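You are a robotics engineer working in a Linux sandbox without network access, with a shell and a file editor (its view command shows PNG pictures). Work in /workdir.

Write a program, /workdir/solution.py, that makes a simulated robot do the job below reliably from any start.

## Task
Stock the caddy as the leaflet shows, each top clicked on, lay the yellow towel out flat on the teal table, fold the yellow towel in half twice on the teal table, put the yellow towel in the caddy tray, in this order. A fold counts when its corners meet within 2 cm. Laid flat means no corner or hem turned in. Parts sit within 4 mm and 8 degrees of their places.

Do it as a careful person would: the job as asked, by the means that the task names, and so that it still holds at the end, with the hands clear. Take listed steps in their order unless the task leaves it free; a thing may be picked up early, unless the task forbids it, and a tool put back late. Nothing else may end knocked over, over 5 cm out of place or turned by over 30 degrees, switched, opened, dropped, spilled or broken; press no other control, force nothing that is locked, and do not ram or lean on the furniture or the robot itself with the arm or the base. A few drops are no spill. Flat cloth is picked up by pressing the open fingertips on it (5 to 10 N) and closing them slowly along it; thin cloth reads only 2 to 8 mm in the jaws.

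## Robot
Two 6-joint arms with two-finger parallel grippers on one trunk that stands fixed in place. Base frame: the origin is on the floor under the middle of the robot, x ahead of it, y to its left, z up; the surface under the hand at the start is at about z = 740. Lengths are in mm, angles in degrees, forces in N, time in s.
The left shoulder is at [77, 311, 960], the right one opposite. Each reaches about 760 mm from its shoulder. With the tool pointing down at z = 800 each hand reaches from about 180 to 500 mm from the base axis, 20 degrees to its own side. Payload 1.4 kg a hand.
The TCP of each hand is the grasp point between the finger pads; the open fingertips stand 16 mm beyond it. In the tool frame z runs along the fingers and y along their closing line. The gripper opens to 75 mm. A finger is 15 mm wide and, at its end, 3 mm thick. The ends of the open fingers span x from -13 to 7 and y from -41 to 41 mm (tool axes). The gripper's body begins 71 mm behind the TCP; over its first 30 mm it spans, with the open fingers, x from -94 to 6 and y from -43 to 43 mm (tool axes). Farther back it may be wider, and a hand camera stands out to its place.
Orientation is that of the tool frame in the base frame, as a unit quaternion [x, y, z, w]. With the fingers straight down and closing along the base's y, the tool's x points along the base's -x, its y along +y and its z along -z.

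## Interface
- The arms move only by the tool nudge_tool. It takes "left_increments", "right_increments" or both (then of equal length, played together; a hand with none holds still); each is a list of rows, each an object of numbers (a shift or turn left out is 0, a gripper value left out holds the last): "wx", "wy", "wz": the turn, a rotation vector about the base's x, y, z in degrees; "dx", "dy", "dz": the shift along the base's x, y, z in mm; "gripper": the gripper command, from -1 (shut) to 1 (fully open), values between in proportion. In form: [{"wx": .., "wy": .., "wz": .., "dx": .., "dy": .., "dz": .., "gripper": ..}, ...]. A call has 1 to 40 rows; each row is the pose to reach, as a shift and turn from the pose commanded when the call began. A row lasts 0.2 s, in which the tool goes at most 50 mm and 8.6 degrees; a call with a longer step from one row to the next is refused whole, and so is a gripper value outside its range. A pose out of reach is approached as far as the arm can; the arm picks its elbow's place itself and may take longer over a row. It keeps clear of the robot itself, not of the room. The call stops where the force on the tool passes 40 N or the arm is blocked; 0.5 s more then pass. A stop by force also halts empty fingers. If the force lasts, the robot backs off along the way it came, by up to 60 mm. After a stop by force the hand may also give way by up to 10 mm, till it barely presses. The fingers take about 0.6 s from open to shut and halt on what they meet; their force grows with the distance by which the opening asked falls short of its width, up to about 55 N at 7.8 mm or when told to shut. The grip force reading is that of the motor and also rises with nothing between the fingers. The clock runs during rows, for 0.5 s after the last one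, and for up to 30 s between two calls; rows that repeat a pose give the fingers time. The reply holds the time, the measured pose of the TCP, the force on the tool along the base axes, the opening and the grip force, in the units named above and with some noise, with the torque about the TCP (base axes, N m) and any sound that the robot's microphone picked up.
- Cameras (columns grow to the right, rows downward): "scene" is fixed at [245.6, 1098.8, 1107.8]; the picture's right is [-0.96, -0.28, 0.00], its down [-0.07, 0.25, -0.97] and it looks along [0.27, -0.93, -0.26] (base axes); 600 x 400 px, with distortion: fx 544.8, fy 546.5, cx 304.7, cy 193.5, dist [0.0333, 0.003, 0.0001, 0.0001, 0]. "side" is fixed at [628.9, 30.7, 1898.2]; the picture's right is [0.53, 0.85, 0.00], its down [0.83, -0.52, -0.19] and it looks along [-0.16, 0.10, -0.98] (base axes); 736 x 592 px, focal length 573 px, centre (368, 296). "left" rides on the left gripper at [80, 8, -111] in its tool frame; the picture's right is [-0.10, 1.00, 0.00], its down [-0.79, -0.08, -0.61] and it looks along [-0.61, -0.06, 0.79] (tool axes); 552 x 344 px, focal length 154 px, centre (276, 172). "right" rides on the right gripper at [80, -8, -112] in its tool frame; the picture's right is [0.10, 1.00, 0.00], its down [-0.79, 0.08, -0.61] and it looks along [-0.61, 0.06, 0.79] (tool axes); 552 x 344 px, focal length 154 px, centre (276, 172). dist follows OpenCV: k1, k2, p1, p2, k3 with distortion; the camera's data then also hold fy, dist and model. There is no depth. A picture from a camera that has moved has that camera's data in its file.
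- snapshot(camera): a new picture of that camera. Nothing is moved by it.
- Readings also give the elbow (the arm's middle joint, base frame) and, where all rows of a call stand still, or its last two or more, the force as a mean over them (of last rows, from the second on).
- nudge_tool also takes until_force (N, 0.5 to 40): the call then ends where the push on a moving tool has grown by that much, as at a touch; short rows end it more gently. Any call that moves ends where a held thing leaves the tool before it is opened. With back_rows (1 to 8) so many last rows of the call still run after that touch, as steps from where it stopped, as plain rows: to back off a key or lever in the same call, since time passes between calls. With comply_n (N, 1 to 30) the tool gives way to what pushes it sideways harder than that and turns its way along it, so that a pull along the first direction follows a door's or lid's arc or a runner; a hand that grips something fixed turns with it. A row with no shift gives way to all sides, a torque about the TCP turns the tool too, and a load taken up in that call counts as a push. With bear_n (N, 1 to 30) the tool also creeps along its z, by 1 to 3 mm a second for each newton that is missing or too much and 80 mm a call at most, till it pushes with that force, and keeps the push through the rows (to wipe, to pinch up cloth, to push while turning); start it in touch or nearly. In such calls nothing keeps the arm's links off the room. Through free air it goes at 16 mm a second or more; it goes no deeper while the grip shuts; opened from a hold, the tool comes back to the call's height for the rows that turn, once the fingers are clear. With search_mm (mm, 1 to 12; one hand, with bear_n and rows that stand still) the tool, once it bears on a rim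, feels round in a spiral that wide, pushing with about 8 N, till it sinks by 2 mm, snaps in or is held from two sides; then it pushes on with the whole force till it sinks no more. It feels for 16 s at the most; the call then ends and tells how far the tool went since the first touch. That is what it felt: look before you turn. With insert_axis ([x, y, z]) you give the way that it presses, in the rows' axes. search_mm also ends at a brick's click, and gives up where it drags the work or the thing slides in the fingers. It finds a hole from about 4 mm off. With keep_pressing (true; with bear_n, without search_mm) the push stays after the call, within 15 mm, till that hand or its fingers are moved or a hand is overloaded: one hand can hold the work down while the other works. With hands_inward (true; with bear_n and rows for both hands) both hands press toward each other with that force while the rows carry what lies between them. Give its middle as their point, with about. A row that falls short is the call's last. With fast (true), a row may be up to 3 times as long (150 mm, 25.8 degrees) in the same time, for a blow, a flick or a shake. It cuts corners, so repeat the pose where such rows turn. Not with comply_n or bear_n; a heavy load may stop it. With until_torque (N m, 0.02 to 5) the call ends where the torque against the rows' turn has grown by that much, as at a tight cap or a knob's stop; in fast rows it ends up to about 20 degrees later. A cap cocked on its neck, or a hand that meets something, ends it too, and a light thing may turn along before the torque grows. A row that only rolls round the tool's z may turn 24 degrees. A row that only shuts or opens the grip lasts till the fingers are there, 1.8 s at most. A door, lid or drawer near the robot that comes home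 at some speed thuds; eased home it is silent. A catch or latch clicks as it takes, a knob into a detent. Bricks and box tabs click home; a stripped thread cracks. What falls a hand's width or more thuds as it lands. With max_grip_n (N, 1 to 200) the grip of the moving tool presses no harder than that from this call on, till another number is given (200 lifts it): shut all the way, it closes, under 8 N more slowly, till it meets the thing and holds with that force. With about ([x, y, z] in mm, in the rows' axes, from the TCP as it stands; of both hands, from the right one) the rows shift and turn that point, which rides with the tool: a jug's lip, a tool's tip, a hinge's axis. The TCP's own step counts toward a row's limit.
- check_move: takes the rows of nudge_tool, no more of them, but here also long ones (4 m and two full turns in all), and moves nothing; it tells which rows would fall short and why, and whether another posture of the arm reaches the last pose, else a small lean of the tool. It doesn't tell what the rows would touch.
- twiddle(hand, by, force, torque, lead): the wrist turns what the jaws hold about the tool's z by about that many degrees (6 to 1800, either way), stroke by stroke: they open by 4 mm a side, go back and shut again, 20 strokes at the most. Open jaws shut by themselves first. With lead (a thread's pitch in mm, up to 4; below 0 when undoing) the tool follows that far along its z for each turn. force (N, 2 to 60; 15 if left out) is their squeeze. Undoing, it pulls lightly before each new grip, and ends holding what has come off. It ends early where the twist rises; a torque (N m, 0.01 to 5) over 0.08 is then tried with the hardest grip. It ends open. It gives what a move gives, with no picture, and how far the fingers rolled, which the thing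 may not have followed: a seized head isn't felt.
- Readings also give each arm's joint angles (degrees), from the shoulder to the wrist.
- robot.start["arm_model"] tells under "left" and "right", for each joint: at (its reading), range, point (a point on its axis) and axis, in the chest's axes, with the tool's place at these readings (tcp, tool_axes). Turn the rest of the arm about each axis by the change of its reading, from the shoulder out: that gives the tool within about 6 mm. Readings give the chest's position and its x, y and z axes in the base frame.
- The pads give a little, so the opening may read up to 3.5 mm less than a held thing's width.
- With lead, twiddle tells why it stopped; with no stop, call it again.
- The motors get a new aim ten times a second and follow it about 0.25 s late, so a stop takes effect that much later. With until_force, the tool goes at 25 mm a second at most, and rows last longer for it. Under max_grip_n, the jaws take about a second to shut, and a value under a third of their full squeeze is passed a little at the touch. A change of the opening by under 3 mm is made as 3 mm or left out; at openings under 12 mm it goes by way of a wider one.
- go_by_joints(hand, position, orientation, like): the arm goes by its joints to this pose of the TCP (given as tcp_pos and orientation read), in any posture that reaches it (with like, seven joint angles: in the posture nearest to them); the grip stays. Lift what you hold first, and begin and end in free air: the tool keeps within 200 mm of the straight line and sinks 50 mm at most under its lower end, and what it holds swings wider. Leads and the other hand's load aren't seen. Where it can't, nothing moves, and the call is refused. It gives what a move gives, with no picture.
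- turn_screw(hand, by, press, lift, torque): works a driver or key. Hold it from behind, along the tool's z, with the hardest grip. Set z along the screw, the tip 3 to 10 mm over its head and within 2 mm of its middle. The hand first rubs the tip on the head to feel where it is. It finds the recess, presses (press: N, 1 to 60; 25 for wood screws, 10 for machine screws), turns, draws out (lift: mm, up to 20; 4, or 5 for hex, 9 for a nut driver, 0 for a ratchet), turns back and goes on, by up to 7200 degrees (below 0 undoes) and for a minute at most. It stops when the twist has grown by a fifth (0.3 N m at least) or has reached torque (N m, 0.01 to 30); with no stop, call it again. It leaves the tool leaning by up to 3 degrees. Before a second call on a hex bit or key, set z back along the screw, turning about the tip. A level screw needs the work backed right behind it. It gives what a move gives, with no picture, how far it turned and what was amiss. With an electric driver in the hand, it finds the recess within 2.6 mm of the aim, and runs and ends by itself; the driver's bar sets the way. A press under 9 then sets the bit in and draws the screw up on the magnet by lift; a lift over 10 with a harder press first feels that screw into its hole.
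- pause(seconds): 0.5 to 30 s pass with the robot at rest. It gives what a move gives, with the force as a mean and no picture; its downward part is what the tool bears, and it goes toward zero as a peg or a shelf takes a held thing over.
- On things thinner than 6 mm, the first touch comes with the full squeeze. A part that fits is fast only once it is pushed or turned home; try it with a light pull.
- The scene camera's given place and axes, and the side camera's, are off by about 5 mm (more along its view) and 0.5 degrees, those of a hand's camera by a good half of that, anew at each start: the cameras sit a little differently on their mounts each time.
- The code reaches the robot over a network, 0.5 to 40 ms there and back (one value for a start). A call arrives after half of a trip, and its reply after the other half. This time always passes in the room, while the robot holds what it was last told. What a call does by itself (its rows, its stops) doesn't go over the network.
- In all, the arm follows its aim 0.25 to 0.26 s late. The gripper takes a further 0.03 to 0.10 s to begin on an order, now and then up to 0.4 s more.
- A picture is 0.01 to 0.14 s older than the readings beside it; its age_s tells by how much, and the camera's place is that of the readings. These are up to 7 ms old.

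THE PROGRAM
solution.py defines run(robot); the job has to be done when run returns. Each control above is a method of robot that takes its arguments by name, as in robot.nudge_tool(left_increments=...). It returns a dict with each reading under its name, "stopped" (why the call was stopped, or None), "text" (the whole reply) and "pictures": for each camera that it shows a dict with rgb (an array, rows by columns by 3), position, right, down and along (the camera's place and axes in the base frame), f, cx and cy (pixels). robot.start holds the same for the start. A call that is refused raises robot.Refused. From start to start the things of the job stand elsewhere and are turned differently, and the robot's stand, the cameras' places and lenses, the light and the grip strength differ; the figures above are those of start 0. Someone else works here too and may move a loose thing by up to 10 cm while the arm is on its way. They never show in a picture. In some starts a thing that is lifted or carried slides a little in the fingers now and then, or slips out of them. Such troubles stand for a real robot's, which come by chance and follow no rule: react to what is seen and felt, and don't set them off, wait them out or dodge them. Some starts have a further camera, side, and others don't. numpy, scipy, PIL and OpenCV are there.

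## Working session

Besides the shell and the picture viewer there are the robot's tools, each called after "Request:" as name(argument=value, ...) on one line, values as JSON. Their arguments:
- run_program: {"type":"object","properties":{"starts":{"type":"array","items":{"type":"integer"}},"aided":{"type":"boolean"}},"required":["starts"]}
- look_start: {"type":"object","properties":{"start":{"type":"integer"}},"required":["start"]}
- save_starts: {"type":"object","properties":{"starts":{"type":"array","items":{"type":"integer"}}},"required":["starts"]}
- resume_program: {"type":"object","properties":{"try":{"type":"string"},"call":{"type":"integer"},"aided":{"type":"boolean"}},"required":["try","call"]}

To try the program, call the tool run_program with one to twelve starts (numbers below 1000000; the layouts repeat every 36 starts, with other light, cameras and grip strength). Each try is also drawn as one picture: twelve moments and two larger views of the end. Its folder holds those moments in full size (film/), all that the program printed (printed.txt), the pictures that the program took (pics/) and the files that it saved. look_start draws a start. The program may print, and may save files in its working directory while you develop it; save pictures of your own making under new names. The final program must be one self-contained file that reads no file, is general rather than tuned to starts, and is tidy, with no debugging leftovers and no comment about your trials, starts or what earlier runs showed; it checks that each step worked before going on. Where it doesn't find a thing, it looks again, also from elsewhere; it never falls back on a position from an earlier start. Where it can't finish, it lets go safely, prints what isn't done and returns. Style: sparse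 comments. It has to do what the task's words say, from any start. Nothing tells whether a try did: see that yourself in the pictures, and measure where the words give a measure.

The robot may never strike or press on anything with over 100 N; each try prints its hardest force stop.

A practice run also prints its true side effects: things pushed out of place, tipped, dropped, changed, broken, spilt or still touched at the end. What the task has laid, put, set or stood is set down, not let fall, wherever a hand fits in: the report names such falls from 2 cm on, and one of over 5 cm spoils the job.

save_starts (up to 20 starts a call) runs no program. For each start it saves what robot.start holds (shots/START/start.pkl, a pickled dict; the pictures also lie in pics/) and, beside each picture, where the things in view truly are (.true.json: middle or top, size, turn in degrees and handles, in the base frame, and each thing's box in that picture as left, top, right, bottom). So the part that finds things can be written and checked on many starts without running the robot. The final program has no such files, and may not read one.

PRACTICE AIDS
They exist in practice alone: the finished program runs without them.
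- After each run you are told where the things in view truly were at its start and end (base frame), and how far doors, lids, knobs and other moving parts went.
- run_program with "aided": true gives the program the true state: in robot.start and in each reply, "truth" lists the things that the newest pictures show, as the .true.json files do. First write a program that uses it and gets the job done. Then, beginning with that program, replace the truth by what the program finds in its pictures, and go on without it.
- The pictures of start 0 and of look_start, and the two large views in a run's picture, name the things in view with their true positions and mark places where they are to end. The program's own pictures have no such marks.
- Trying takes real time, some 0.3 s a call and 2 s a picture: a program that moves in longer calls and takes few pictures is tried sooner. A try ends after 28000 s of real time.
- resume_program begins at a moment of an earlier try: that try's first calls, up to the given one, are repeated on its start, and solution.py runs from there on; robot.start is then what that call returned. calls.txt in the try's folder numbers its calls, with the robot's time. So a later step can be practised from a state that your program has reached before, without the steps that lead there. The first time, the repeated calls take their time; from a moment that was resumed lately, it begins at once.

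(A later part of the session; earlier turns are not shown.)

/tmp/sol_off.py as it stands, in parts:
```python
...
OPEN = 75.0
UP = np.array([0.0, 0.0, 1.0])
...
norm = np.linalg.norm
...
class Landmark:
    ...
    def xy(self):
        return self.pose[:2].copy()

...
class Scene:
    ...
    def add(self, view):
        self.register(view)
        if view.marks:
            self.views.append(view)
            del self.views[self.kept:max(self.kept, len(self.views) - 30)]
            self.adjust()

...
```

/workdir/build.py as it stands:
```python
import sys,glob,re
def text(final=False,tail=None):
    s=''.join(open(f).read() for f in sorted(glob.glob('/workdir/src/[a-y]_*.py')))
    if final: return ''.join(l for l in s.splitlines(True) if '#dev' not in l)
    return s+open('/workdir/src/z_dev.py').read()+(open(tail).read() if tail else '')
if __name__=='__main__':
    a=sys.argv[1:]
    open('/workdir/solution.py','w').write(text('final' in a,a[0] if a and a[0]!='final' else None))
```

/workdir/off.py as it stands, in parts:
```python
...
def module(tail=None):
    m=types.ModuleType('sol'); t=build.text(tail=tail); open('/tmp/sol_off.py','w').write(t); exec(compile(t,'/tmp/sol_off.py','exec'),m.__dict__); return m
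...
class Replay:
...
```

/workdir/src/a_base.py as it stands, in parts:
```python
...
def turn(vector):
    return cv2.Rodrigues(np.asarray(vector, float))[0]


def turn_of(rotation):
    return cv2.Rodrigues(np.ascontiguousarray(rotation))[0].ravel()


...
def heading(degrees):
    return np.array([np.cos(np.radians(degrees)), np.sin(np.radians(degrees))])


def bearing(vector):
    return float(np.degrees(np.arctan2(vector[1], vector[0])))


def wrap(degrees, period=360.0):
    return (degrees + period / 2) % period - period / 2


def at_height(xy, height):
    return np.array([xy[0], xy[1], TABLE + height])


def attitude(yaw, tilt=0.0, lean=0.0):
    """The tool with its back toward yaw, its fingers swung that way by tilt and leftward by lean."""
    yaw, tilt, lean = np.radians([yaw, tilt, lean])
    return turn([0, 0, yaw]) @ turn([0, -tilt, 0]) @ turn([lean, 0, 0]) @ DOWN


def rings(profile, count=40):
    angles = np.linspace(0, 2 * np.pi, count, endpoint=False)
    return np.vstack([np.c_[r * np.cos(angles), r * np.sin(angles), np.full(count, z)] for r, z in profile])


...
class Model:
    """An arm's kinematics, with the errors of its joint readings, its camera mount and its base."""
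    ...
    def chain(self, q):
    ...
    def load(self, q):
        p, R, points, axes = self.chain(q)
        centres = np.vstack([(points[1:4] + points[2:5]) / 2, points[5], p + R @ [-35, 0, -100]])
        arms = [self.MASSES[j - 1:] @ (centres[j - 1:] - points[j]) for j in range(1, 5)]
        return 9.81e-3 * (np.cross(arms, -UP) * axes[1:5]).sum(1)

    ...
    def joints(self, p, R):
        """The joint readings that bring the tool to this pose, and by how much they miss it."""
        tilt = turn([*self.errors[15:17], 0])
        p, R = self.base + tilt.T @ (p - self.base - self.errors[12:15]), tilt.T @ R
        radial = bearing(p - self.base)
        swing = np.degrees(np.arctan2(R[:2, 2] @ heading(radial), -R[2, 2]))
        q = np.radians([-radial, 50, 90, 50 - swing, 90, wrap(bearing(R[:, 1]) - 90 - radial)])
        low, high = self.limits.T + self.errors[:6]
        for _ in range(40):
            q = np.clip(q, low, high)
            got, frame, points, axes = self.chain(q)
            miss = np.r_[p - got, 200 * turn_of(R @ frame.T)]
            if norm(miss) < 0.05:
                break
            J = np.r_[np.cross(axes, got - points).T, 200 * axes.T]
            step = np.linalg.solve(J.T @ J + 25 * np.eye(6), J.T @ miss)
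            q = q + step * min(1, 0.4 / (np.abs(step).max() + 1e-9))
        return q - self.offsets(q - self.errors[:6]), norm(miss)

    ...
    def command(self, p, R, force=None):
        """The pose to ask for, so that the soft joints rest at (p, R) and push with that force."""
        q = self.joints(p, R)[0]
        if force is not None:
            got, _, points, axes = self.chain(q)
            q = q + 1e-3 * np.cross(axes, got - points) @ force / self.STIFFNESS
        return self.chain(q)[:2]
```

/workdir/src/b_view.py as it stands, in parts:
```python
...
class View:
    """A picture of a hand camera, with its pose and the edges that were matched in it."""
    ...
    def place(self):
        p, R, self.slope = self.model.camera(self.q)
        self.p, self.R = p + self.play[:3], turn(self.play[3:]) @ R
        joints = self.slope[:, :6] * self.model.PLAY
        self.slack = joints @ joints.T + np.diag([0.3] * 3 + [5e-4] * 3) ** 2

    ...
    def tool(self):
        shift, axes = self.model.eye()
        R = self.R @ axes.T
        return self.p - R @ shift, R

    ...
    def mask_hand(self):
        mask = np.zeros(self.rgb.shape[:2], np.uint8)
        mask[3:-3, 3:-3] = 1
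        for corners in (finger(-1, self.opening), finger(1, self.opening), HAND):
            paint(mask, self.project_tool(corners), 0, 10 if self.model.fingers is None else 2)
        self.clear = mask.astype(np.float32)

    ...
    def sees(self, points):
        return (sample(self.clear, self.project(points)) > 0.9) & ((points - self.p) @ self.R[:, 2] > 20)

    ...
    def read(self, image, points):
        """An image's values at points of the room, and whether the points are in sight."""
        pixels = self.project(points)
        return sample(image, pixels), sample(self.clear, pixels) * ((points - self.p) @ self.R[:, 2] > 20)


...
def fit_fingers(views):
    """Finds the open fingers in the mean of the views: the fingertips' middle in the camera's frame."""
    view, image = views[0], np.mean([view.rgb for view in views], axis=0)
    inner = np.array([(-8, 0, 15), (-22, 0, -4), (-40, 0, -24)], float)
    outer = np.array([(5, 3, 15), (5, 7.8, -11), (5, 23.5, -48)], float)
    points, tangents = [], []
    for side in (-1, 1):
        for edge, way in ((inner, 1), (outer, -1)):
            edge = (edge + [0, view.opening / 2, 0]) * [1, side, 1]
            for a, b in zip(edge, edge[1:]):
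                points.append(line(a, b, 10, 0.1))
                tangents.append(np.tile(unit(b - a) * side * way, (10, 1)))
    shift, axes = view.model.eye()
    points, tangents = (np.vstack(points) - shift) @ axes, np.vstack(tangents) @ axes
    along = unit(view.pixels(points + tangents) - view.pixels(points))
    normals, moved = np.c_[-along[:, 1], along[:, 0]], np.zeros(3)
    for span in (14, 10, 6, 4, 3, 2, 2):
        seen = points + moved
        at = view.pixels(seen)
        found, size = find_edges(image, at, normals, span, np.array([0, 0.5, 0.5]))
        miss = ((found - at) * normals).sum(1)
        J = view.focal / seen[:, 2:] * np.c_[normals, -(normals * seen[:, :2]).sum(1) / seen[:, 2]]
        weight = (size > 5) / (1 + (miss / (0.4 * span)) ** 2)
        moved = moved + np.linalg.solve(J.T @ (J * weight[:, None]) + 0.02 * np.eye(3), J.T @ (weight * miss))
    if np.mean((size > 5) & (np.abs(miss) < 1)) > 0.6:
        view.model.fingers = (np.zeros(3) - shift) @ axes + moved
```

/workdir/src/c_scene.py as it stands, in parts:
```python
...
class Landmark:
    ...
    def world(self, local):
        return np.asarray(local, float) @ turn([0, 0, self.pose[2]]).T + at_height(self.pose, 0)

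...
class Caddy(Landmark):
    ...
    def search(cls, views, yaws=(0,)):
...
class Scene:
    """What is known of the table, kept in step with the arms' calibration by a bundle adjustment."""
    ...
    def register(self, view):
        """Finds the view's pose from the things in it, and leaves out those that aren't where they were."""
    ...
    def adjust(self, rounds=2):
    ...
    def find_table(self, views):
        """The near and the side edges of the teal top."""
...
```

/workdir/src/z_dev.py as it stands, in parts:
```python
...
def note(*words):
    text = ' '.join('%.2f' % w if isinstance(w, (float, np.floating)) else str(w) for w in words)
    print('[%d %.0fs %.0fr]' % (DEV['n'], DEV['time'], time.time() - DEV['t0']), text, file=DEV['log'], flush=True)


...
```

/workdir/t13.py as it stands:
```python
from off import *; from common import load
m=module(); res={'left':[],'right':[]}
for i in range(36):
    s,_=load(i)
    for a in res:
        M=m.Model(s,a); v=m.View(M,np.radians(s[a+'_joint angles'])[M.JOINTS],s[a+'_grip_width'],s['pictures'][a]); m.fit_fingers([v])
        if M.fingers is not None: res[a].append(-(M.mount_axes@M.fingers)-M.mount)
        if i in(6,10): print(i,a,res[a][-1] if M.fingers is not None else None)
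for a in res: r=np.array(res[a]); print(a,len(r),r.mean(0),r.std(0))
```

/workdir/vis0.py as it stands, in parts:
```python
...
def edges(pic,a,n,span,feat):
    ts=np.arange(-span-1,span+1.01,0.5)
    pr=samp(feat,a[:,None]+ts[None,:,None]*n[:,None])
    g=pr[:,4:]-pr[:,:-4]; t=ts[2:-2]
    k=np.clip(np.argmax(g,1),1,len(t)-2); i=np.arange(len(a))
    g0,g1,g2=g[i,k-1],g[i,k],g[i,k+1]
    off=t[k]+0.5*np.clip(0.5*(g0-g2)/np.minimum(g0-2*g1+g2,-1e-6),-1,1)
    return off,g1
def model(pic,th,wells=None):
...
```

```bash
cd /workdir && python3 - <<'E'
import re
p='src/b_view.py'; s=open(p).read()
s=s.replace("[(-8, 0, 15), (-22, 0, -4), (-40, 0, -24)]","[(-8.8, 0.8, 14.5), (-22.8, 0.8, -4.5), (-40.8, 0.8, -24.5)]").replace("[(5, 3, 15), (5, 7.8, -11), (5, 23.5, -48)]","[(4.2, 3.8, 14.5), (4.2, 8.6, -11.5), (4.2, 24.3, -48.5)]")
open(p,'w').write(s)
E
python3 t13.py | tail -2
cat > src/e_motion.py <<'E'


class Step:
    """A pose to go to, the opening to have there and the force to push with; pace is in mm a row."""

    def __init__(self, p, R, opening=None, force=None, pace=45.0, rows=1):
        self.p, self.R, self.opening = np.array(p, float), R, opening
        self.force, self.pace, self.rows = force, pace, rows


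class Arm:
    def __init__(self, rig, side):
        self.rig, self.side = rig, side
        self.sign = 1 if side == "left" else -1
        self.model = Model(rig.robot.start, side)
        self.aim = self.model.chain(self.q)[:2]
        self.asked, self.held = OPEN, None

    @property
    def q(self):
        return np.radians(self.rig.readings[self.side + "_joint angles"])[Model.JOINTS]

    @property
    def width(self):
        return self.rig.readings[self.side + "_grip_width"]

    @property
    def force(self):
        return np.array(self.rig.readings[self.side + "_contact_force"])

    def pose(self):
        return self.model.tool(self.q)

    def radial(self, xy):
        return bearing(np.asarray(xy)[:2] - self.model.base[:2])

    def trust_readings(self):
        """Counts the next move from where the hand is, so that it makes up for the joints' lag."""
        self.aim = self.model.chain(self.q)[:2]

    def move(self, *steps, **options):
        return self.rig.move({self: steps}, **options)

    def arc(self, start, end, count=None):
        """Poses from one to another, swinging round the arm's base."""
        base, polar = self.model.base[:2], []
        for p, R in (start, end):
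            angle = self.radial(p)
            polar.append((np.array([norm(p[:2] - base), angle, p[2]]), turn(-np.radians(angle) * UP) @ R))
        (a, first), (b, last) = polar
        rolls = [np.radians(wrap(bearing(R[:, 1]) - 90)) for R in (first, last)]
        first, last = turn(-rolls[0] * UP) @ first, turn(-rolls[1] * UP) @ last
        count = count or int(np.ceil(max(norm(end[0] - start[0]) / 85, abs(rolls[1] - rolls[0]) / 0.25, 1)))
        poses = []
        for t in np.linspace(0, 1, count + 1)[1:]:
            radius, angle, z = a + t * (b - a)
            yaw = np.radians(angle) + rolls[0] + t * (rolls[1] - rolls[0])
            poses.append((np.r_[base + radius * heading(angle), z],
                          turn(yaw * UP) @ turn(t * turn_of(last @ first.T)) @ first))
        return poses

    def snap(self):
        picture = self.rig.call("snapshot", camera=self.side)["pictures"][self.side]
        return View(self.model, self.q, self.width, picture)


class Rig:
    def __init__(self, robot):
        self.robot, self.readings = robot, dict(robot.start)
        self.left, self.right = self.arms = [Arm(self, "left"), Arm(self, "right")]

    def call(self, name, **arguments):
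        reply = getattr(self.robot, name)(**arguments)
        self.readings.update(reply)
        return reply

    def move(self, plans, rest=1, **options):
        """Plays the arms' steps side by side. Returns why it stopped short, or None."""
        tracks = {arm: [(*arm.aim, arm.asked)] for arm in plans}
        for steps in zip(*plans.values()):
            goals = {arm: arm.model.command(step.p, step.R, step.force) for arm, step in zip(plans, steps)}
            legs = [(goals[arm][0] - tracks[arm][-1][0], turn_of(goals[arm][1] @ tracks[arm][-1][1].T))
                    for arm in plans]
            count = int(np.ceil(max(max(norm(shift) / step.pace, np.degrees(norm(swing)) / 8, step.rows)
                                    for step, (shift, swing) in zip(steps, legs))))
            for arm, step, (shift, swing) in zip(plans, steps, legs):
                p, R, opening = tracks[arm][-1]
                change = 0 if step.opening is None else step.opening - opening
                tracks[arm] += [(p + t * shift, turn(t * swing) @ R, opening + t * change)
                                for t in np.linspace(0, 1, count + 1)[1:]]
        tracks = {arm: track[1:] + track[-1:] * rest for arm, track in tracks.items()}
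        for first in range(0, max(map(len, tracks.values())), 40):
            chunks = {arm: track[first:first + 40] for arm, track in tracks.items()}
            rows = {arm.side + "_increments": [self.row(arm, *item) for item in chunk] for arm, chunk in chunks.items()}
            stopped = self.call("nudge_tool", **rows, **options)["stopped"]
            for arm, chunk in chunks.items():
                arm.aim, arm.asked = chunk[-1][:2], chunk[-1][2]
            if stopped:
                note("stopped:", stopped)  #dev
                for arm in plans:
                    arm.trust_readings()
                return stopped
        return None

    @staticmethod
    def row(arm, p, R, opening):
        values = [*(p - arm.aim[0]), *np.degrees(turn_of(R @ arm.aim[1].T)), np.clip(2 * opening / OPEN - 1, -1, 1)]
        return dict(zip(("dx", "dy", "dz", "wx", "wy", "wz", "gripper"), map(float, values)))

    def swing(self, goals, opening=None):
        """Takes hands that are clear of the table's things to their poses."""
        starts = {arm: arm.pose() for arm in goals}
        count = max(len(arm.arc(starts[arm], goal)) for arm, goal in goals.items())
        for arm in goals:
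            arm.trust_readings()
        return self.move({arm: [Step(p, R, opening) for p, R in arm.arc(starts[arm], goal, count)]
                          for arm, goal in goals.items()})
E
cat > tail_survey.py <<'E'


SURVEY = [  # x, y, height, yaw, tilt, lean of the left and of the right hand
    ((310, 300, 250, 0, 0, 0), (320, -290, 250, 0, 0, 0)),
    ((350, 390, 200, -45, 0, 15), (330, -80, 220, 60, 15, 0)),
    ((390, 270, 160, 70, 0, -25), (450, -60, 190, 20, 25, 5)),
    ((320, 190, 160, 25, -8, 10), (290, -130, 170, 105, 0, -15)),
    ((490, 130, 200, -15, 28, 0), (420, -230, 170, -50, -5, 25)),
    ((420, -10, 190, -45, 22, 0), (270, -380, 200, 50, 0, 0)),
    ((270, 130, 180, -95, -5, 10), (500, -300, 220, 30, 25, -15)),
]


def trial(robot):
    rig = Rig(robot)
    for poses in SURVEY:
        rig.swing({arm: (at_height(pose, pose[2]), attitude(*pose[3:])) for arm, pose in zip(rig.arms, poses)})
        for arm, pose in zip(rig.arms, poses):
            arm.snap(); note(arm.side, arm.pose()[0] - at_height(pose, pose[2]))
E
python3 - <<'E'
from off import *; from common import load
m=module('tail_survey.py'); s,_=load(0); Ms=[m.Model(s,a) for a in('left','right')]
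for poses in m.SURVEY:
    for M,p in zip(Ms,poses):
        q,e=M.joints(m.at_height(p,p[2]),m.attitude(*p[3:])); print(np.degrees(q).round(),round(e,1),end='   ')
    print()
E
```

```text
left 36 [-0.5  0.4 -0.3] [2.7 2.  3. ]
right 36 [-0.   0.4 -0.3] [3.2 1.9 3.1]
[-0.  5. 97. 78. 90. -0.] 0.0   [ 2.  7. 95. 78. 90.  2.] 0.0   
[ -6.   2. 113.  53. 100. -52.] 0.0   [ 39.  13.  94.  59.  84. -20.] 0.0   
[ -7.   1. 128.  29.  79.  65.] 0.0   [30. 28. 82. 44. 89. 10.] 0.0   
[18. 23. 97. 72. 92. 42.] 0.0   [ 49.  -1. 124.  45.  98. -57.] 0.0   
[22. 27. 82. 43. 93.  6.] 0.0   [ -3.  15. 109.  40.  70.  51.] 0.0   
[40. 36. 69. 53. 88. -4.] 0.0   [-11.  -5. 119.  66.  90. -61.] 0.0   
[ 52.   4. 116.  57. 100. -44.] 0.0   [  3.  20.  89.  43.  93. -24.] 0.0   
```

```bash
cd /workdir && python3 - <<'E'
p='src/a_base.py'; s=open(p).read()
s=s.replace("""        q = np.radians([-radial, 50, 90, 50 - swing, 90, wrap(bearing(R[:, 1]) - 90 - radial)])
""","""        way = self.axes[0, 2]
        q = np.radians([way * radial, 50, 90, 50 - swing, 90, way * wrap(radial + 90 - bearing(R[:, 1]))])
""")
open(p,'w').write(s)
E
python3 build.py tail_survey.py
```

```text
(no output)
```

Request:
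run_program(starts=[0,2,3,4,15,18,20,22,24,27,28,32])

```text
start 0: the program ran to its end; ended at 27 s after 21 calls; force stops 0; side effects: none; picture: runs/007_start0/film.png
truly, at the start (base frame, mm): wax tin middle [382.0, 108.0, 760.0], turned 0.0 degrees; wax applicator middle [652.0, 172.0, 759.0], turned -18.0 degrees; polish bottle middle [520.0, 111.0, 789.0], turned -108.0 degrees; wax tin lid middle [603.0, -18.0, 746.0], turned 128.0 degrees; polish cap middle [366.0, -45.0, 750.0], turned -174.0 degrees; applicator grip middle [449.0, 77.0, 754.0], turned 172.0 degrees; yellow towel middle [484.0, -262.0, 760.0], its own corners [[474.0, -260.0, 742.0], [427.0, -414.0, 764.0], [571.0, -333.0, 761.0], [520.0, -117.0, 743.0]], 36% lying open; teal table top [591.0, 0.0, 740.0], turned -90.0 degrees; caddy tray top [420.0, 340.0, 748.0], turned -90.0 degrees; waxing caddy middle [420.0, 305.0, 755.0], turned -90.0 degrees
truly, at the end (base frame, mm): wax tin middle [382.0, 108.0, 760.0], turned 0.0 degrees; wax applicator middle [652.0, 172.0, 759.0], turned -18.0 degrees; polish bottle middle [520.0, 111.0, 789.0], turned -108.0 degrees; wax tin lid middle [603.0, -18.0, 746.0], turned 128.0 degrees; polish cap middle [366.0, -45.0, 750.0], turned -174.0 degrees; applicator grip middle [449.0, 77.0, 754.0], turned 172.0 degrees; yellow towel middle [484.0, -262.0, 760.0], its own corners [[474.0, -260.0, 742.0], [427.0, -414.0, 764.0], [571.0, -333.0, 761.0], [520.0, -117.0, 743.0]], 36% lying open; teal table top [591.0, 0.0, 740.0], turned -90.0 degrees; caddy tray top [420.0, 340.0, 748.0], turned -90.0 degrees; waxing caddy middle [420.0, 305.0, 755.0], turned -90.0 degrees; wheel cleaner bottle middle [850.0, -390.0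, 846.0], turned -80.0 degrees; tire shine can middle [850.0, -500.0, 839.0], turned -89.0 degrees

start 2: the program ran to its end; ended at 28 s after 21 calls; force stops 0; side effects: none; picture: runs/007_start2/film.png
truly, at the start (base frame, mm): wax tin middle [636.0, -157.0, 760.0], turned -37.0 degrees; wax applicator middle [383.0, -191.0, 759.0], turned 64.0 degrees; polish bottle middle [556.0, 4.0, 789.0], turned -73.0 degrees; wax tin lid middle [475.0, -114.0, 746.0], turned 28.0 degrees; polish cap middle [345.0, -83.0, 750.0], turned -77.0 degrees; applicator grip middle [573.0, -86.0, 754.0], turned -3.0 degrees; yellow towel middle [450.0, -425.0, 761.0], its own corners [[450.0, -418.0, 742.0], [383.0, -529.0, 764.0], [519.0, -501.0, 770.0], [494.0, -282.0, 743.0]], 34% lying open; teal table top [541.0, -150.0, 740.0], turned -90.0 degrees; caddy tray top [370.0, 190.0, 748.0], turned -90.0 degrees; waxing caddy middle [370.0, 155.0, 755.0], turned -90.0 degrees
truly, at the end (base frame, mm): wax tin middle [636.0, -157.0, 760.0], turned -37.0 degrees; wax applicator middle [383.0, -191.0, 759.0], turned 64.0 degrees; polish bottle middle [556.0, 4.0, 789.0], turned -73.0 degrees; wax tin lid middle [475.0, -114.0, 746.0], turned 28.0 degrees; polish cap middle [345.0, -83.0, 750.0], turned -77.0 degrees; applicator grip middle [573.0, -86.0, 754.0], turned -3.0 degrees; yellow towel middle [450.0, -425.0, 761.0], its own corners [[450.0, -418.0, 742.0], [383.0, -529.0, 764.0], [519.0, -501.0, 770.0], [494.0, -282.0, 743.0]], 34% lying open; teal table top [541.0, -150.0, 740.0], turned -90.0 degrees; caddy tray top [370.0, 190.0, 748.0], turned -90.0 degrees; waxing caddy middle [370.0, 155.0, 755.0], turned -90.0 degrees;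 wheel cleaner bottle middle [800.0, -540.0, 846.0], turned -80.0 degrees; leaflet middle [681.0, 277.0, 873.0], turned -72.0 degrees

start 3: the program ran to its end; ended at 27 s after 21 calls; force stops 0; side effects: none; picture: runs/007_start3/film.png
truly, at the start (base frame, mm): wax tin middle [300.0, 143.0, 760.0], turned 19.0 degrees; wax applicator middle [495.0, 80.0, 759.0], turned -177.0 degrees; polish bottle middle [265.0, 5.0, 789.0], turned -171.0 degrees; wax tin lid middle [420.0, 87.0, 746.0], turned -86.0 degrees; polish cap middle [367.0, 1.0, 750.0], turned 164.0 degrees; applicator grip middle [199.0, 134.0, 754.0], turned 93.0 degrees; yellow towel middle [334.0, -258.0, 761.0], its own corners [[336.0, -256.0, 742.0], [286.0, -397.0, 743.0], [429.0, -332.0, 753.0], [367.0, -108.0, 743.0]], 35% lying open; teal table top [491.0, 50.0, 740.0], turned -90.0 degrees; caddy tray top [320.0, 390.0, 748.0], turned -90.0 degrees; waxing caddy middle [320.0, 355.0, 755.0], turned -90.0 degrees; leaflet middle [636.0, 372.0, 873.0], turned -93.0 degrees
truly, at the end (base frame, mm): wax tin middle [300.0, 143.0, 760.0], turned 19.0 degrees; wax applicator middle [495.0, 80.0, 759.0], turned -177.0 degrees; polish bottle middle [265.0, 5.0, 789.0], turned -171.0 degrees; wax tin lid middle [420.0, 87.0, 746.0], turned -86.0 degrees; polish cap middle [367.0, 1.0, 750.0], turned 164.0 degrees; applicator grip middle [199.0, 134.0, 754.0], turned 93.0 degrees; yellow towel middle [334.0, -258.0, 761.0], its own corners [[336.0, -256.0, 742.0], [286.0, -397.0, 743.0], [429.0, -332.0, 753.0], [367.0, -108.0, 743.0]], 35% lying open; teal table top [491.0, 50.0, 740.0], turned -90.0 degrees; caddy tray top [320.0, 390.0, 748.0], turned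 -90.0 degrees; wheel cleaner bottle middle [750.0, -340.0, 846.0], turned -80.0 degrees; waxing caddy middle [320.0, 355.0, 755.0], turned -90.0 degrees; tire shine can middle [750.0, -450.0, 839.0], turned -89.0 degrees; car wash bottle middle [750.0, -550.0, 846.0], turned -98.0 degrees

start 4: the program ran to its end; ended at 27 s after 21 calls; force stops 0; side effects: none; picture: runs/007_start4/film.png
truly, at the start (base frame, mm): wax tin middle [393.0, -69.0, 760.0], turned 145.0 degrees; wax applicator middle [433.0, 62.0, 759.0], turned 13.0 degrees; polish bottle middle [515.0, 84.0, 789.0], turned -35.0 degrees; wax tin lid middle [542.0, -6.0, 746.0], turned -95.0 degrees; polish cap middle [662.0, -65.0, 750.0], turned 154.0 degrees; applicator grip middle [641.0, 38.0, 754.0], turned -167.0 degrees; yellow towel middle [506.0, -260.0, 758.0], its own corners [[504.0, -254.0, 743.0], [470.0, -413.0, 743.0], [637.0, -328.0, 743.0], [534.0, -105.0, 743.0]], 39% lying open; teal table top [641.0, 0.0, 740.0], turned -90.0 degrees; caddy tray top [470.0, 340.0, 748.0], turned -90.0 degrees; waxing caddy middle [470.0, 305.0, 755.0], turned -90.0 degrees
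truly, at the end (base frame, mm): wax tin middle [393.0, -69.0, 760.0], turned 145.0 degrees; wax applicator middle [433.0, 62.0, 759.0], turned 13.0 degrees; polish bottle middle [515.0, 84.0, 789.0], turned -35.0 degrees; wax tin lid middle [542.0, -6.0, 746.0], turned -95.0 degrees; polish cap middle [662.0, -65.0, 750.0], turned 154.0 degrees; applicator grip middle [641.0, 38.0, 754.0], turned -167.0 degrees; yellow towel middle [506.0, -260.0, 758.0], its own corners [[504.0, -254.0, 743.0], [470.0, -413.0, 743.0], [637.0, -328.0, 743.0], [534.0, -105.0, 743.0]], 39% lying open; teal table top [641.0, 0.0, 740.0], turned -90.0 degrees; caddy tray top [470.0, 340.0, 748.0], turned -90.0 degrees; waxing caddy middle [470.0, 305.0, 755.0], turned -90.0 degrees; wheel cleaner bottle middle [900.0, -390.0, 846.0], turned -80.0 degrees

start 15: the program ran to its end; ended at 28 s after 21 calls; force stops 0; side effects: none; picture: runs/007_start15/film.png
truly, at the start (base frame, mm): wax tin middle [472.0, -56.0, 760.0], turned 91.0 degrees; wax applicator middle [279.0, -165.0, 759.0], turned 37.0 degrees; polish bottle middle [356.0, -88.0, 789.0], turned 84.0 degrees; wax tin lid middle [443.0, -169.0, 746.0], turned 59.0 degrees; polish cap middle [534.0, -95.0, 750.0], turned 118.0 degrees; applicator grip middle [206.0, -72.0, 754.0], turned 10.0 degrees; yellow towel middle [350.0, -427.0, 763.0], its own corners [[351.0, -413.0, 743.0], [307.0, -553.0, 746.0], [431.0, -504.0, 765.0], [407.0, -286.0, 743.0]], 32% lying open; teal table top [491.0, -150.0, 740.0], turned -90.0 degrees; caddy tray top [320.0, 190.0, 748.0], turned -90.0 degrees; waxing caddy middle [320.0, 155.0, 755.0], turned -90.0 degrees
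truly, at the end (base frame, mm): wax tin middle [472.0, -56.0, 760.0], turned 91.0 degrees; wax applicator middle [279.0, -165.0, 759.0], turned 37.0 degrees; polish bottle middle [356.0, -88.0, 789.0], turned 84.0 degrees; wax tin lid middle [443.0, -169.0, 746.0], turned 59.0 degrees; polish cap middle [534.0, -95.0, 750.0], turned 118.0 degrees; applicator grip middle [206.0, -72.0, 754.0], turned 10.0 degrees; yellow towel middle [350.0, -427.0, 763.0], its own corners [[351.0, -413.0, 743.0], [307.0, -553.0, 746.0], [431.0, -504.0, 765.0], [407.0, -286.0, 743.0]], 32% lying open; teal table top [491.0, -150.0, 740.0], turned -90.0 degrees; caddy tray top [320.0, 190.0, 748.0], turned -90.0 degrees; waxing caddy middle [320.0, 155.0, 755.0], turned -90.0 degrees; wheel cleaner bottle middle [750.0, -540.0, 846.0], turned -80.0 degrees; leaflet middle [624.0, 262.0, 873.0], turned -92.0 degrees; tire shine can middle [750.0, -650.0, 839.0], turned -89.0 degrees

start 18: the program ran to its end; ended at 28 s after 21 calls; force stops 0; side effects: none; picture: runs/007_start18/film.png
truly, at the start (base frame, mm): wax tin middle [435.0, 205.0, 760.0], turned -82.0 degrees; wax applicator middle [298.0, 147.0, 759.0], turned 13.0 degrees; polish bottle middle [538.0, 116.0, 789.0], turned 142.0 degrees; wax tin lid middle [652.0, 163.0, 746.0], turned 30.0 degrees; polish cap middle [451.0, 68.0, 750.0], turned -2.0 degrees; applicator grip middle [426.0, 126.0, 754.0], turned 81.0 degrees; yellow towel middle [474.0, -172.0, 759.0], its own corners [[467.0, -170.0, 742.0], [414.0, -322.0, 743.0], [565.0, -242.0, 748.0], [512.0, -24.0, 743.0]], 39% lying open; teal table top [591.0, 100.0, 740.0], turned -90.0 degrees; caddy tray top [420.0, 440.0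, 748.0], turned -90.0 degrees; waxing caddy middle [420.0, 405.0, 755.0], turned -90.0 degrees
truly, at the end (base frame, mm): wax tin middle [435.0, 205.0, 760.0], turned -82.0 degrees; wax applicator middle [298.0, 147.0, 759.0], turned 13.0 degrees; polish bottle middle [538.0, 116.0, 789.0], turned 142.0 degrees; wax tin lid middle [652.0, 163.0, 746.0], turned 30.0 degrees; polish cap middle [451.0, 68.0, 750.0], turned -2.0 degrees; applicator grip middle [426.0, 126.0, 754.0], turned 81.0 degrees; yellow towel middle [474.0, -172.0, 759.0], its own corners [[467.0, -170.0, 742.0], [414.0, -322.0, 743.0], [565.0, -242.0, 748.0], [512.0, -24.0, 743.0]], 39% lying open; teal table top [591.0, 100.0, 740.0], turned -90.0 degrees; caddy tray top [420.0, 440.0, 748.0], turned -90.0 degrees; waxing caddy middle [420.0, 405.0, 755.0], turned -90.0 degrees; wheel cleaner bottle middle [850.0, -290.0, 846.0], turned -80.0 degrees; tire shine can middle [850.0, -400.0, 839.0], turned -89.0 degrees; car wash bottle middle [850.0, -500.0, 846.0], turned -98.0 degrees

start 20: the program ran to its end; ended at 28 s after 21 calls; force stops 0; side effects: none; picture: runs/007_start20/film.png
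truly, at the start (base frame, mm): wax tin middle [328.0, 26.0, 760.0], turned 177.0 degrees; wax applicator middle [302.0, 205.0, 759.0], turned 66.0 degrees; polish bottle middle [553.0, 176.0, 789.0], turned 121.0 degrees; wax tin lid middle [537.0, 57.0, 746.0], turned 73.0 degrees; polish cap middle [436.0, 199.0, 750.0], turned -67.0 degrees; applicator grip middle [382.0, 94.0, 754.0], turned -108.0 degrees; yellow towel middle [371.0, -170.0, 762.0], its own corners [[376.0, -167.0, 743.0], [265.0, -285.0, 747.0], [395.0, -251.0, 784.0], [464.0, -53.0, 743.0]], 31% lying open; teal table top [491.0, 100.0, 740.0], turned -90.0 degrees; caddy tray top [320.0, 440.0, 748.0], turned -90.0 degrees; waxing caddy middle [320.0, 405.0, 755.0], turned -90.0 degrees; leaflet middle [610.0, 482.0, 873.0], turned -100.0 degrees
truly, at the end (base frame, mm): wax tin middle [328.0, 26.0, 760.0], turned 177.0 degrees; wax applicator middle [302.0, 205.0, 759.0], turned 66.0 degrees; polish bottle middle [553.0, 176.0, 789.0], turned 121.0 degrees; wax tin lid middle [537.0, 57.0, 746.0], turned 73.0 degrees; polish cap middle [436.0, 199.0, 750.0], turned -67.0 degrees; applicator grip middle [382.0, 94.0, 754.0], turned -108.0 degrees; yellow towel middle [371.0, -170.0, 762.0], its own corners [[376.0, -167.0, 743.0], [265.0, -285.0, 747.0], [395.0, -251.0, 784.0], [464.0, -53.0, 743.0]], 31% lying open; teal table top [491.0, 100.0, 740.0], turned -90.0 degrees; caddy tray top [320.0, 440.0, 748.0], turned -90.0 degrees; wheel cleaner bottle middle [750.0, -290.0, 846.0], turned -80.0 degrees; tire shine can middle [750.0, -400.0, 839.0], turned -89.0 degrees; waxing caddy middle [320.0, 405.0, 755.0], turned -90.0 degrees; car wash bottle middle [750.0, -500.0, 846.0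], turned -98.0 degrees

start 22: the program ran to its end; ended at 27 s after 21 calls; force stops 0; side effects: none; picture: runs/007_start22/film.png
truly, at the start (base frame, mm): wax tin middle [407.0, -58.0, 760.0], turned 60.0 degrees; wax applicator middle [583.0, -83.0, 759.0], turned -60.0 degrees; polish bottle middle [314.0, -51.0, 789.0], turned -20.0 degrees; wax tin lid middle [593.0, -193.0, 746.0], turned -128.0 degrees; polish cap middle [310.0, -177.0, 750.0], turned -24.0 degrees; applicator grip middle [337.0, -277.0, 754.0], turned -151.0 degrees; yellow towel middle [380.0, -392.0, 763.0], its own corners [[392.0, -392.0, 743.0], [316.0, -500.0, 750.0], [433.0, -476.0, 764.0], [470.0, -283.0, 743.0]], 28% lying open; teal table top [591.0, -150.0, 740.0], turned -90.0 degrees; caddy tray top [420.0, 190.0, 748.0], turned -90.0 degrees; waxing caddy middle [420.0, 155.0, 755.0], turned -90.0 degrees
truly, at the end (base frame, mm): wax tin middle [407.0, -58.0, 760.0], turned 60.0 degrees; wax applicator middle [583.0, -83.0, 759.0], turned -60.0 degrees; polish bottle middle [314.0, -51.0, 789.0], turned -20.0 degrees; wax tin lid middle [593.0, -193.0, 746.0], turned -128.0 degrees; polish cap middle [310.0, -177.0, 750.0], turned -24.0 degrees; applicator grip middle [337.0, -277.0, 754.0], turned -151.0 degrees; yellow towel middle [380.0, -392.0, 763.0], its own corners [[392.0, -392.0, 743.0], [316.0, -500.0, 750.0], [433.0, -476.0, 764.0], [470.0, -283.0, 743.0]], 28% lying open; teal table top [591.0, -150.0, 740.0], turned -90.0 degrees; caddy tray top [420.0, 190.0, 748.0], turned -90.0 degrees; waxing caddy middle [420.0, 155.0, 755.0], turned -90.0 degrees; wheel cleaner bottle middle [850.0, -540.0, 846.0], turned -80.0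 degrees

start 24: the program ran to its end; ended at 27 s after 21 calls; force stops 0; side effects: none; picture: runs/007_start24/film.png
truly, at the start (base frame, mm): wax tin middle [656.0, 20.0, 760.0], turned 1.0 degrees; wax applicator middle [335.0, -100.0, 759.0], turned -32.0 degrees; polish bottle middle [512.0, 97.0, 789.0], turned 158.0 degrees; wax tin lid middle [396.0, 42.0, 746.0], turned -54.0 degrees; polish cap middle [589.0, 87.0, 750.0], turned -180.0 degrees; applicator grip middle [323.0, 119.0, 754.0], turned 29.0 degrees; yellow towel middle [487.0, -283.0, 760.0], its own corners [[486.0, -272.0, 743.0], [460.0, -428.0, 743.0], [599.0, -345.0, 743.0], [503.0, -123.0, 743.0]], 35% lying open; teal table top [591.0, 0.0, 740.0], turned -90.0 degrees; caddy tray top [420.0, 340.0, 748.0], turned -90.0 degrees; waxing caddy middle [420.0, 305.0, 755.0], turned -90.0 degrees
truly, at the end (base frame, mm): wax tin middle [656.0, 20.0, 760.0], turned 1.0 degrees; wax applicator middle [335.0, -100.0, 759.0], turned -32.0 degrees; polish bottle middle [512.0, 97.0, 789.0], turned 158.0 degrees; wax tin lid middle [396.0, 42.0, 746.0], turned -54.0 degrees; polish cap middle [589.0, 87.0, 750.0], turned -180.0 degrees; applicator grip middle [323.0, 119.0, 754.0], turned 29.0 degrees; yellow towel middle [487.0, -283.0, 760.0], its own corners [[486.0, -272.0, 743.0], [460.0, -428.0, 743.0], [599.0, -345.0, 743.0], [503.0, -123.0, 743.0]], 35% lying open; teal table top [591.0, 0.0, 740.0], turned -90.0 degrees; caddy tray top [420.0, 340.0, 748.0], turned -90.0 degrees; waxing caddy middle [420.0, 305.0, 755.0], turned -90.0 degrees; wheel cleaner bottle middle [850.0, -390.0, 846.0], turned -80.0 degrees; tire shine can middle [850.0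, -500.0, 839.0], turned -89.0 degrees

start 27: the program ran to its end; ended at 27 s after 21 calls; force stops 0; side effects: none; picture: runs/007_start27/film.png
truly, at the start (base frame, mm): wax tin middle [556.0, 148.0, 760.0], turned -15.0 degrees; wax applicator middle [419.0, -24.0, 759.0], turned -153.0 degrees; polish bottle middle [722.0, 80.0, 789.0], turned -124.0 degrees; wax tin lid middle [589.0, 34.0, 746.0], turned -99.0 degrees; polish cap middle [365.0, 111.0, 750.0], turned 121.0 degrees; applicator grip middle [450.0, 59.0, 754.0], turned -23.0 degrees; yellow towel middle [555.0, -204.0, 761.0], its own corners [[564.0, -210.0, 743.0], [430.0, -293.0, 753.0], [583.0, -288.0, 780.0], [653.0, -107.0, 743.0]], 31% lying open; teal table top [641.0, 50.0, 740.0], turned -90.0 degrees; caddy tray top [470.0, 390.0, 748.0], turned -90.0 degrees; waxing caddy middle [470.0, 355.0, 755.0], turned -90.0 degrees
truly, at the end (base frame, mm): wax tin middle [556.0, 148.0, 760.0], turned -15.0 degrees; wax applicator middle [419.0, -24.0, 759.0], turned -153.0 degrees; polish bottle middle [722.0, 80.0, 789.0], turned -124.0 degrees; wax tin lid middle [589.0, 34.0, 746.0], turned -99.0 degrees; polish cap middle [365.0, 111.0, 750.0], turned 121.0 degrees; applicator grip middle [450.0, 59.0, 754.0], turned -23.0 degrees; yellow towel middle [555.0, -204.0, 761.0], its own corners [[564.0, -210.0, 743.0], [430.0, -293.0, 753.0], [583.0, -288.0, 780.0], [653.0, -107.0, 743.0]], 31% lying open; teal table top [641.0, 50.0, 740.0], turned -90.0 degrees; caddy tray top [470.0, 390.0, 748.0], turned -90.0 degrees; waxing caddy middle [470.0, 355.0, 755.0], turned -90.0 degrees; wheel cleaner bottle middle [900.0, -340.0, 846.0], turned -80.0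 degrees; tire shine can middle [900.0, -450.0, 839.0], turned -89.0 degrees

start 28: the program ran to its end; ended at 27 s after 21 calls; force stops 0; side effects: none; picture: runs/007_start28/film.png
truly, at the start (base frame, mm): wax tin middle [520.0, 41.0, 760.0], turned -135.0 degrees; wax applicator middle [696.0, 160.0, 759.0], turned 65.0 degrees; polish bottle middle [519.0, 116.0, 789.0], turned -3.0 degrees; wax tin lid middle [645.0, 68.0, 746.0], turned 35.0 degrees; polish cap middle [353.0, 130.0, 750.0], turned -150.0 degrees; applicator grip middle [417.0, 77.0, 754.0], turned -79.0 degrees; yellow towel middle [548.0, -212.0, 762.0], its own corners [[556.0, -207.0, 743.0], [444.0, -322.0, 751.0], [592.0, -291.0, 788.0], [632.0, -101.0, 743.0]], 30% lying open; teal table top [641.0, 50.0, 740.0], turned -90.0 degrees; caddy tray top [470.0, 390.0, 748.0], turned -90.0 degrees; waxing caddy middle [470.0, 355.0, 755.0], turned -90.0 degrees
truly, at the end (base frame, mm): wax tin middle [520.0, 41.0, 760.0], turned -135.0 degrees; wax applicator middle [696.0, 160.0, 759.0], turned 65.0 degrees; polish bottle middle [519.0, 116.0, 789.0], turned -3.0 degrees; wax tin lid middle [645.0, 68.0, 746.0], turned 35.0 degrees; polish cap middle [353.0, 130.0, 750.0], turned -150.0 degrees; applicator grip middle [417.0, 77.0, 754.0], turned -79.0 degrees; yellow towel middle [548.0, -212.0, 762.0], its own corners [[556.0, -207.0, 743.0], [444.0, -322.0, 751.0], [592.0, -291.0, 788.0], [632.0, -101.0, 743.0]], 30% lying open; teal table top [641.0, 50.0, 740.0], turned -90.0 degrees; caddy tray top [470.0, 390.0, 748.0], turned -90.0 degrees; waxing caddy middle [470.0, 355.0, 755.0], turned -90.0 degrees; wheel cleaner bottle middle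 [900.0, -340.0, 846.0], turned -80.0 degrees; tire shine can middle [900.0, -450.0, 839.0], turned -89.0 degrees

start 32: the program ran to its end; ended at 27 s after 21 calls; force stops 0; side effects: none; picture: runs/007_start32/film.png
truly, at the start (base frame, mm): wax tin middle [450.0, 9.0, 760.0], turned -166.0 degrees; wax applicator middle [350.0, -97.0, 759.0], turned -144.0 degrees; polish bottle middle [559.0, 23.0, 789.0], turned 66.0 degrees; wax tin lid middle [654.0, -10.0, 746.0], turned -73.0 degrees; polish cap middle [328.0, -8.0, 750.0], turned 58.0 degrees; applicator grip middle [507.0, -87.0, 754.0], turned -124.0 degrees; yellow towel middle [445.0, -342.0, 760.0], its own corners [[441.0, -343.0, 743.0], [398.0, -489.0, 743.0], [572.0, -398.0, 743.0], [475.0, -194.0, 743.0]], 38% lying open; teal table top [591.0, -50.0, 740.0], turned -90.0 degrees; caddy tray top [420.0, 290.0, 748.0], turned -90.0 degrees; waxing caddy middle [420.0, 255.0, 755.0], turned -90.0 degrees
truly, at the end (base frame, mm): wax tin middle [450.0, 9.0, 760.0], turned -166.0 degrees; wax applicator middle [350.0, -97.0, 759.0], turned -144.0 degrees; polish bottle middle [559.0, 23.0, 789.0], turned 66.0 degrees; wax tin lid middle [654.0, -10.0, 746.0], turned -73.0 degrees; polish cap middle [328.0, -8.0, 750.0], turned 58.0 degrees; applicator grip middle [507.0, -87.0, 754.0], turned -124.0 degrees; yellow towel middle [445.0, -342.0, 760.0], its own corners [[441.0, -343.0, 743.0], [398.0, -489.0, 743.0], [572.0, -398.0, 743.0], [475.0, -194.0, 743.0]], 38% lying open; teal table top [591.0, -50.0, 740.0], turned -90.0 degrees; caddy tray top [420.0, 290.0, 748.0], turned -90.0 degrees; waxing caddy middle [420.0, 255.0, 755.0], turned -90.0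 degrees; wheel cleaner bottle middle [850.0, -440.0, 846.0], turned -80.0 degrees; tire shine can middle [850.0, -550.0, 839.0], turned -89.0 degrees
```

```bash
cd /workdir && cat > t14.py <<'E'
from off import *; from common import load; import time,glob
def survey_views(m,run):
    rig=m.Rig(Replay(run,m)); V={a:[m.View(a.model,a.q,a.width,rig.robot.start['pictures'][a.side])] for a in rig.arms}
    for poses in m.SURVEY:
        rig.call('nudge_tool')
        for a in rig.arms: V[a].append(a.snap())
    return rig,V
def calibrate(m,rig,V):
    sc=m.Scene([a.model for a in rig.arms])
    for a in rig.arms: m.fit_fingers(V[a])
    L,R=V[rig.left],V[rig.right]
    sc.caddy=m.Caddy.search(L)
    rim=sc.caddy.world(m.rings([(150,25)]))
    order=lambda vs: sorted(vs,key=lambda v:-v.sees(rim).sum()/m.norm(v.p-rim.mean(0)))
    for v in order(L): v.place(); sc.add(v)
    sc.find_table([v for v in L if v.marks])
    for v in order(R): v.place(); sc.add(v)
    for v in L+R: v.place(); v.mask_hand()
    sc.find_table(L+R)
    for v in L+R: sc.register(v)
    sc.views=[v for v in L+R if v.marks]; sc.adjust(3)
    return sc
if __name__=='__main__':
  m=module('tail_survey.py')
  for st in (0,2,3,4,15,18,20,22,24,27,28,32):
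    t=time.time(); rig,V=survey_views(m,f'007_start{st}'); sc=calibrate(m,rig,V); th=load(st)[1]
    off=sc.caddy.xy-th['waxing caddy']['centre'][:2]; T=th['teal table']['top']
    print(st,'%.1fs'%(time.time()-t),'off',off,'yaw %.2f'%np.degrees(sc.caddy.pose[2]),{k:round(float(e.xy[0]-off[0]-T[0] if k=='near' else e.xy[1]-off[1]-T[1]),1) for k,e in sc.edges.items()},[sum(len(k[1]) for k in v.marks) for a in rig.arms for v in V[a]])
    for a in rig.arms: print('    ',np.degrees(a.model.errors[:6]),a.model.errors[6:9],a.model.errors[12:15],np.degrees(a.model.errors[15:17]),'play',np.array([np.sqrt(v.play@np.linalg.inv(v.slack)@v.play) for v in V[a]]))
E
python3 t14.py
```

```text
0 1.9s off [-3.1  0.2] yaw 0.02 {'near': -340.6, 'left': 698.6, 'right': -702.6} [67, 131, 130, 171, 140, 44, 27, 128, 58, 63, 67, 157, 22, 32, 12, 48]
     [-0.7  0.1  0.  -0.  -2.5 -1.8] [-1.7  1.7  1. ] [-2.8  2.1 -0.7] [-0.  -0.7] play [1.  1.4 1.6 0.8 0.8 1.1 1.4 1.2]
     [0.4 0.3 0.4 1.3 1.4 4.9] [0.6 1.  0.7] [ 2.6 -2.1  2.3] [ 0.1 -0.8] play [1.3 0.6 0.9 0.9 0.1 0.9 0.1 0.8]
2 2.0s off [-4.9  0.5] yaw -0.01 {'near': -340.6, 'left': 699.8, 'right': -700.0} [149, 137, 115, 66, 170, 71, 106, 135, 125, 123, 177, 100, 121, 17, 25, 45]
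     [ 0.6  0.2 -0.1  6.2  1.2  0.1] [-0.3  1.9 -2.6] [20.8  1.1 -4.1] [-0.  -0.3] play [1.1 1.2 1.1 1.  1.6 1.2 1.7 1.1]
     [-0.   0.9 -0.3 -3.5 -0.7  0.3] [-2.5 -2.7 -0.9] [-20.   -2.1   3.6] [-0.1 -1. ] play [0.7 0.5 0.9 1.7 1.1 0.2 0.4 0.9]
3 1.7s off [-3.1  1.5] yaw -0.04 {'near': -339.4, 'right': -699.9, 'left': 698.6} [148, 182, 158, 129, 172, 0, 21, 83, 95, 86, 77, 57, 12, 11, 65, 41]
     [-0.1  0.2 -0.1 -2.2 -0.5  0.8] [-0.8 -2.   2.6] [-12.9   3.3   1.2] [-0.1 -1.1] play [1.5 1.5 1.2 0.8 1.3 0.  1.4 1. ]
     [-0.4  0.4  0.8  2.7 -1.6  0.6] [ 2.9 -1.3 -4.1] [12.2 -3.9 -1.5] [-0.3 -1.1] play [1.1 0.5 1.  0.2 0.5 0.1 0.8 1.1]
4 1.7s off [-2.7  0.2] yaw 0.11 {'near': -341.6, 'right': -703.6, 'left': 697.8} [128, 96, 68, 163, 46, 87, 55, 112, 97, 93, 47, 162, 14, 33, 9, 64]
     [-0.1  0.2  0.2  1.8  0.1  1.4] [ 4.2 -1.  -4.9] [5.9 0.9 1.3] [-0.2 -0.9] play [0.6 0.9 1.2 0.9 0.9 1.4 0.6 1.4]
     [ 0.2 -0.3 -0.1  0.   1.1  0.9] [ 4.5  0.6 -6.5] [-5.4 -1.5  0.6] [ 0.  -0.7] play [0.5 0.5 0.7 1.9 0.4 0.4 0.1 0.6]
15 1.7s off [-5.5 -1.1] yaw 0.05 {'near': -339.2, 'right': 797.1, 'left': 698.7} [166, 131, 121, 48, 184, 29, 65, 136, 83, 88, 187, 85, 86, 0, 33, 36]
     [-0.3  1.1  0.5  1.8 -1.6 -1.4] [2.5 2.2 0.5] [6.9 1.9 0.2] [-0.2 -1.5] play [1.1 1.  0.8 1.2 1.6 1.1 1.5 1.1]
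     [-0.2  1.2  0.5 -0.9 -0.5 -0.7] [ 3.1  2.3 -3.6] [-4.9 -1.7  2.5] [ 0.3 -1.4] play [0.6 1.  1.2 1.6 1.  0.  0.3 0.4]
18 1.8s off [-9.5  5.9] yaw -0.02 {'near': -340.5, 'right': -703.6, 'left': 697.4} [128, 134, 186, 139, 140, 15, 32, 54, 92, 70, 49, 92, 20, 28, 27, 56]
     [ 0.3  0.4  0.1  3.3  2.5 -3. ] [-4.2 -0.8  3.3] [ 5.9 -0.9 -0.4] [-0.1 -0.8] play [1.2 0.8 1.4 1.2 1.4 1.7 0.9 0.5]
     [ 0.1 -0.3  0.3  1.  -0.2  1.7] [ 1.6 -0.5 -1.4] [-4.5  0.2 -0.3] [ 0.1 -0.6] play [0.9 0.5 1.1 1.5 0.4 0.2 0.4 1. ]
20 1.7s off [0.8 3. ] yaw -0.02 {'near': -339.2, 'left': 699.3, 'right': -701.2} [150, 195, 168, 144, 147, 0, 33, 73, 101, 49, 74, 53, 12, 11, 75, 16]
     [ 0.4 -0.2  0.3  2.4  2.5  1.9] [-0.1 -4.2  2.1] [12.4 -0.8 -2. ] [ 0.  -0.8] play [1.4 1.2 1.  1.2 0.9 0.  0.8 0.8]
     [ 0.2  0.2  0.1 -3.2  0.4 -0.3] [-1.   1.4  0.8] [-11.7   0.3  -0.5] [ 0.1 -1. ] play [0.6 0.4 1.4 0.7 0.4 0.1 0.9 0.6]
22 1.9s off [ 3.3 -2.2] yaw 0.00 {'near': -341.2, 'right': 804.2, 'left': 700.2} [138, 97, 124, 56, 169, 95, 117, 142, 73, 82, 157, 153, 138, 49, 0, 52]
     [-0.3  0.2  0.   1.  -1.1 -1.7] [ 1.9  0.5 -5.3] [ 8.  -1.9 -1.3] [ 0.  -0.8] play [0.6 1.3 0.9 0.8 2.  1.3 1.1 1.3]
     [ 0.6  0.4 -0.5 -2.1  2.3 -4.2] [ 0.8 -1.7 -1.7] [-8.5  2.1  4.5] [ 0.  -0.7] play [0.6 0.4 0.4 1.5 0.4 0.7 0.  1. ]
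24 1.7s off [-9.7  3.7] yaw 0.05 {'near': -340.7, 'right': 807.3, 'left': 699.4} [71, 129, 145, 160, 119, 52, 27, 113, 83, 68, 54, 168, 19, 23, 0, 43]
     [0.7 0.2 0.  0.6 3.3 2.9] [-5.1  1.3  3.3] [-6.7  1.9 -1.4] [-0.1 -1.1] play [1.  0.8 1.9 1.  1.4 2.3 0.6 1.2]
     [-0.   0.9  0.4  3.5 -0.6  3.4] [-2.8  0.5 -2.6] [ 7.  -2.4  1.9] [-0.1 -1.1] play [0.8 1.5 1.4 2.1 0.2 0.5 0.  0.4]
27 1.7s off [-3.1  5. ] yaw 0.15 {'near': -342.1, 'right': 798.0, 'left': 698.0} [107, 143, 116, 144, 73, 55, 28, 65, 74, 75, 55, 90, 18, 0, 0, 60]
     [ 0.2  0.2  0.5 -0.   1.1 -2.2] [-0.5  0.4  4.6] [-0.1  1.9  2.7] [-0.2 -0.8] play [0.4 0.6 1.  1.2 0.9 1.2 0.2 0.7]
     [ 0.4  0.3  0.1 -0.1 -0.4 -2.7] [-4.   2.5  4.1] [-0.6 -2.1 -2. ] [ 0.1 -0.8] play [1.  0.4 0.1 0.6 0.5 0.  0.  1. ]
28 1.7s off [11.8  0.5] yaw 0.04 {'near': -341.4, 'right': -705.9, 'left': 699.4} [91, 120, 110, 141, 83, 46, 27, 18, 95, 77, 57, 113, 7, 28, 22, 57]
     [ 0.  -0.2 -0.4 -4.5 -0.5 -3.7] [-1.3 -0.8 -2.6] [-9.5  1.   0.9] [-0.3 -0.4] play [0.8 1.  0.9 0.7 1.  1.6 1.1 0.4]
     [ 0.7  0.1 -0.  -1.1  3.   1.7] [0.3 1.9 3.7] [ 5.  -1.5  2.3] [ 0.1 -0.5] play [0.4 0.8 0.7 1.5 0.3 0.4 0.4 1.4]
32 1.8s off [-13.7   0.7] yaw 0.06 {'near': -340.6, 'right': 803.3, 'left': 698.8} [147, 121, 120, 143, 107, 67, 44, 140, 78, 80, 70, 170, 39, 20, 0, 51]
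     [ 0.4  0.3  0.5  2.4  0.1 -2.6] [-1.7  0.3  0.5] [-0.8  1.4 -1.8] [-0.1 -1.2] play [0.7 1.1 1.1 0.7 0.5 1.1 1.1 0.9]
     [0.4 0.9 0.6 3.3 1.4 1.1] [-3.5 -2.1  2.7] [ 2.7 -1.8  2.2] [ 0.4 -1.3] play [0.9 0.5 0.7 2.2 0.7 0.5 0.  0.3]
```

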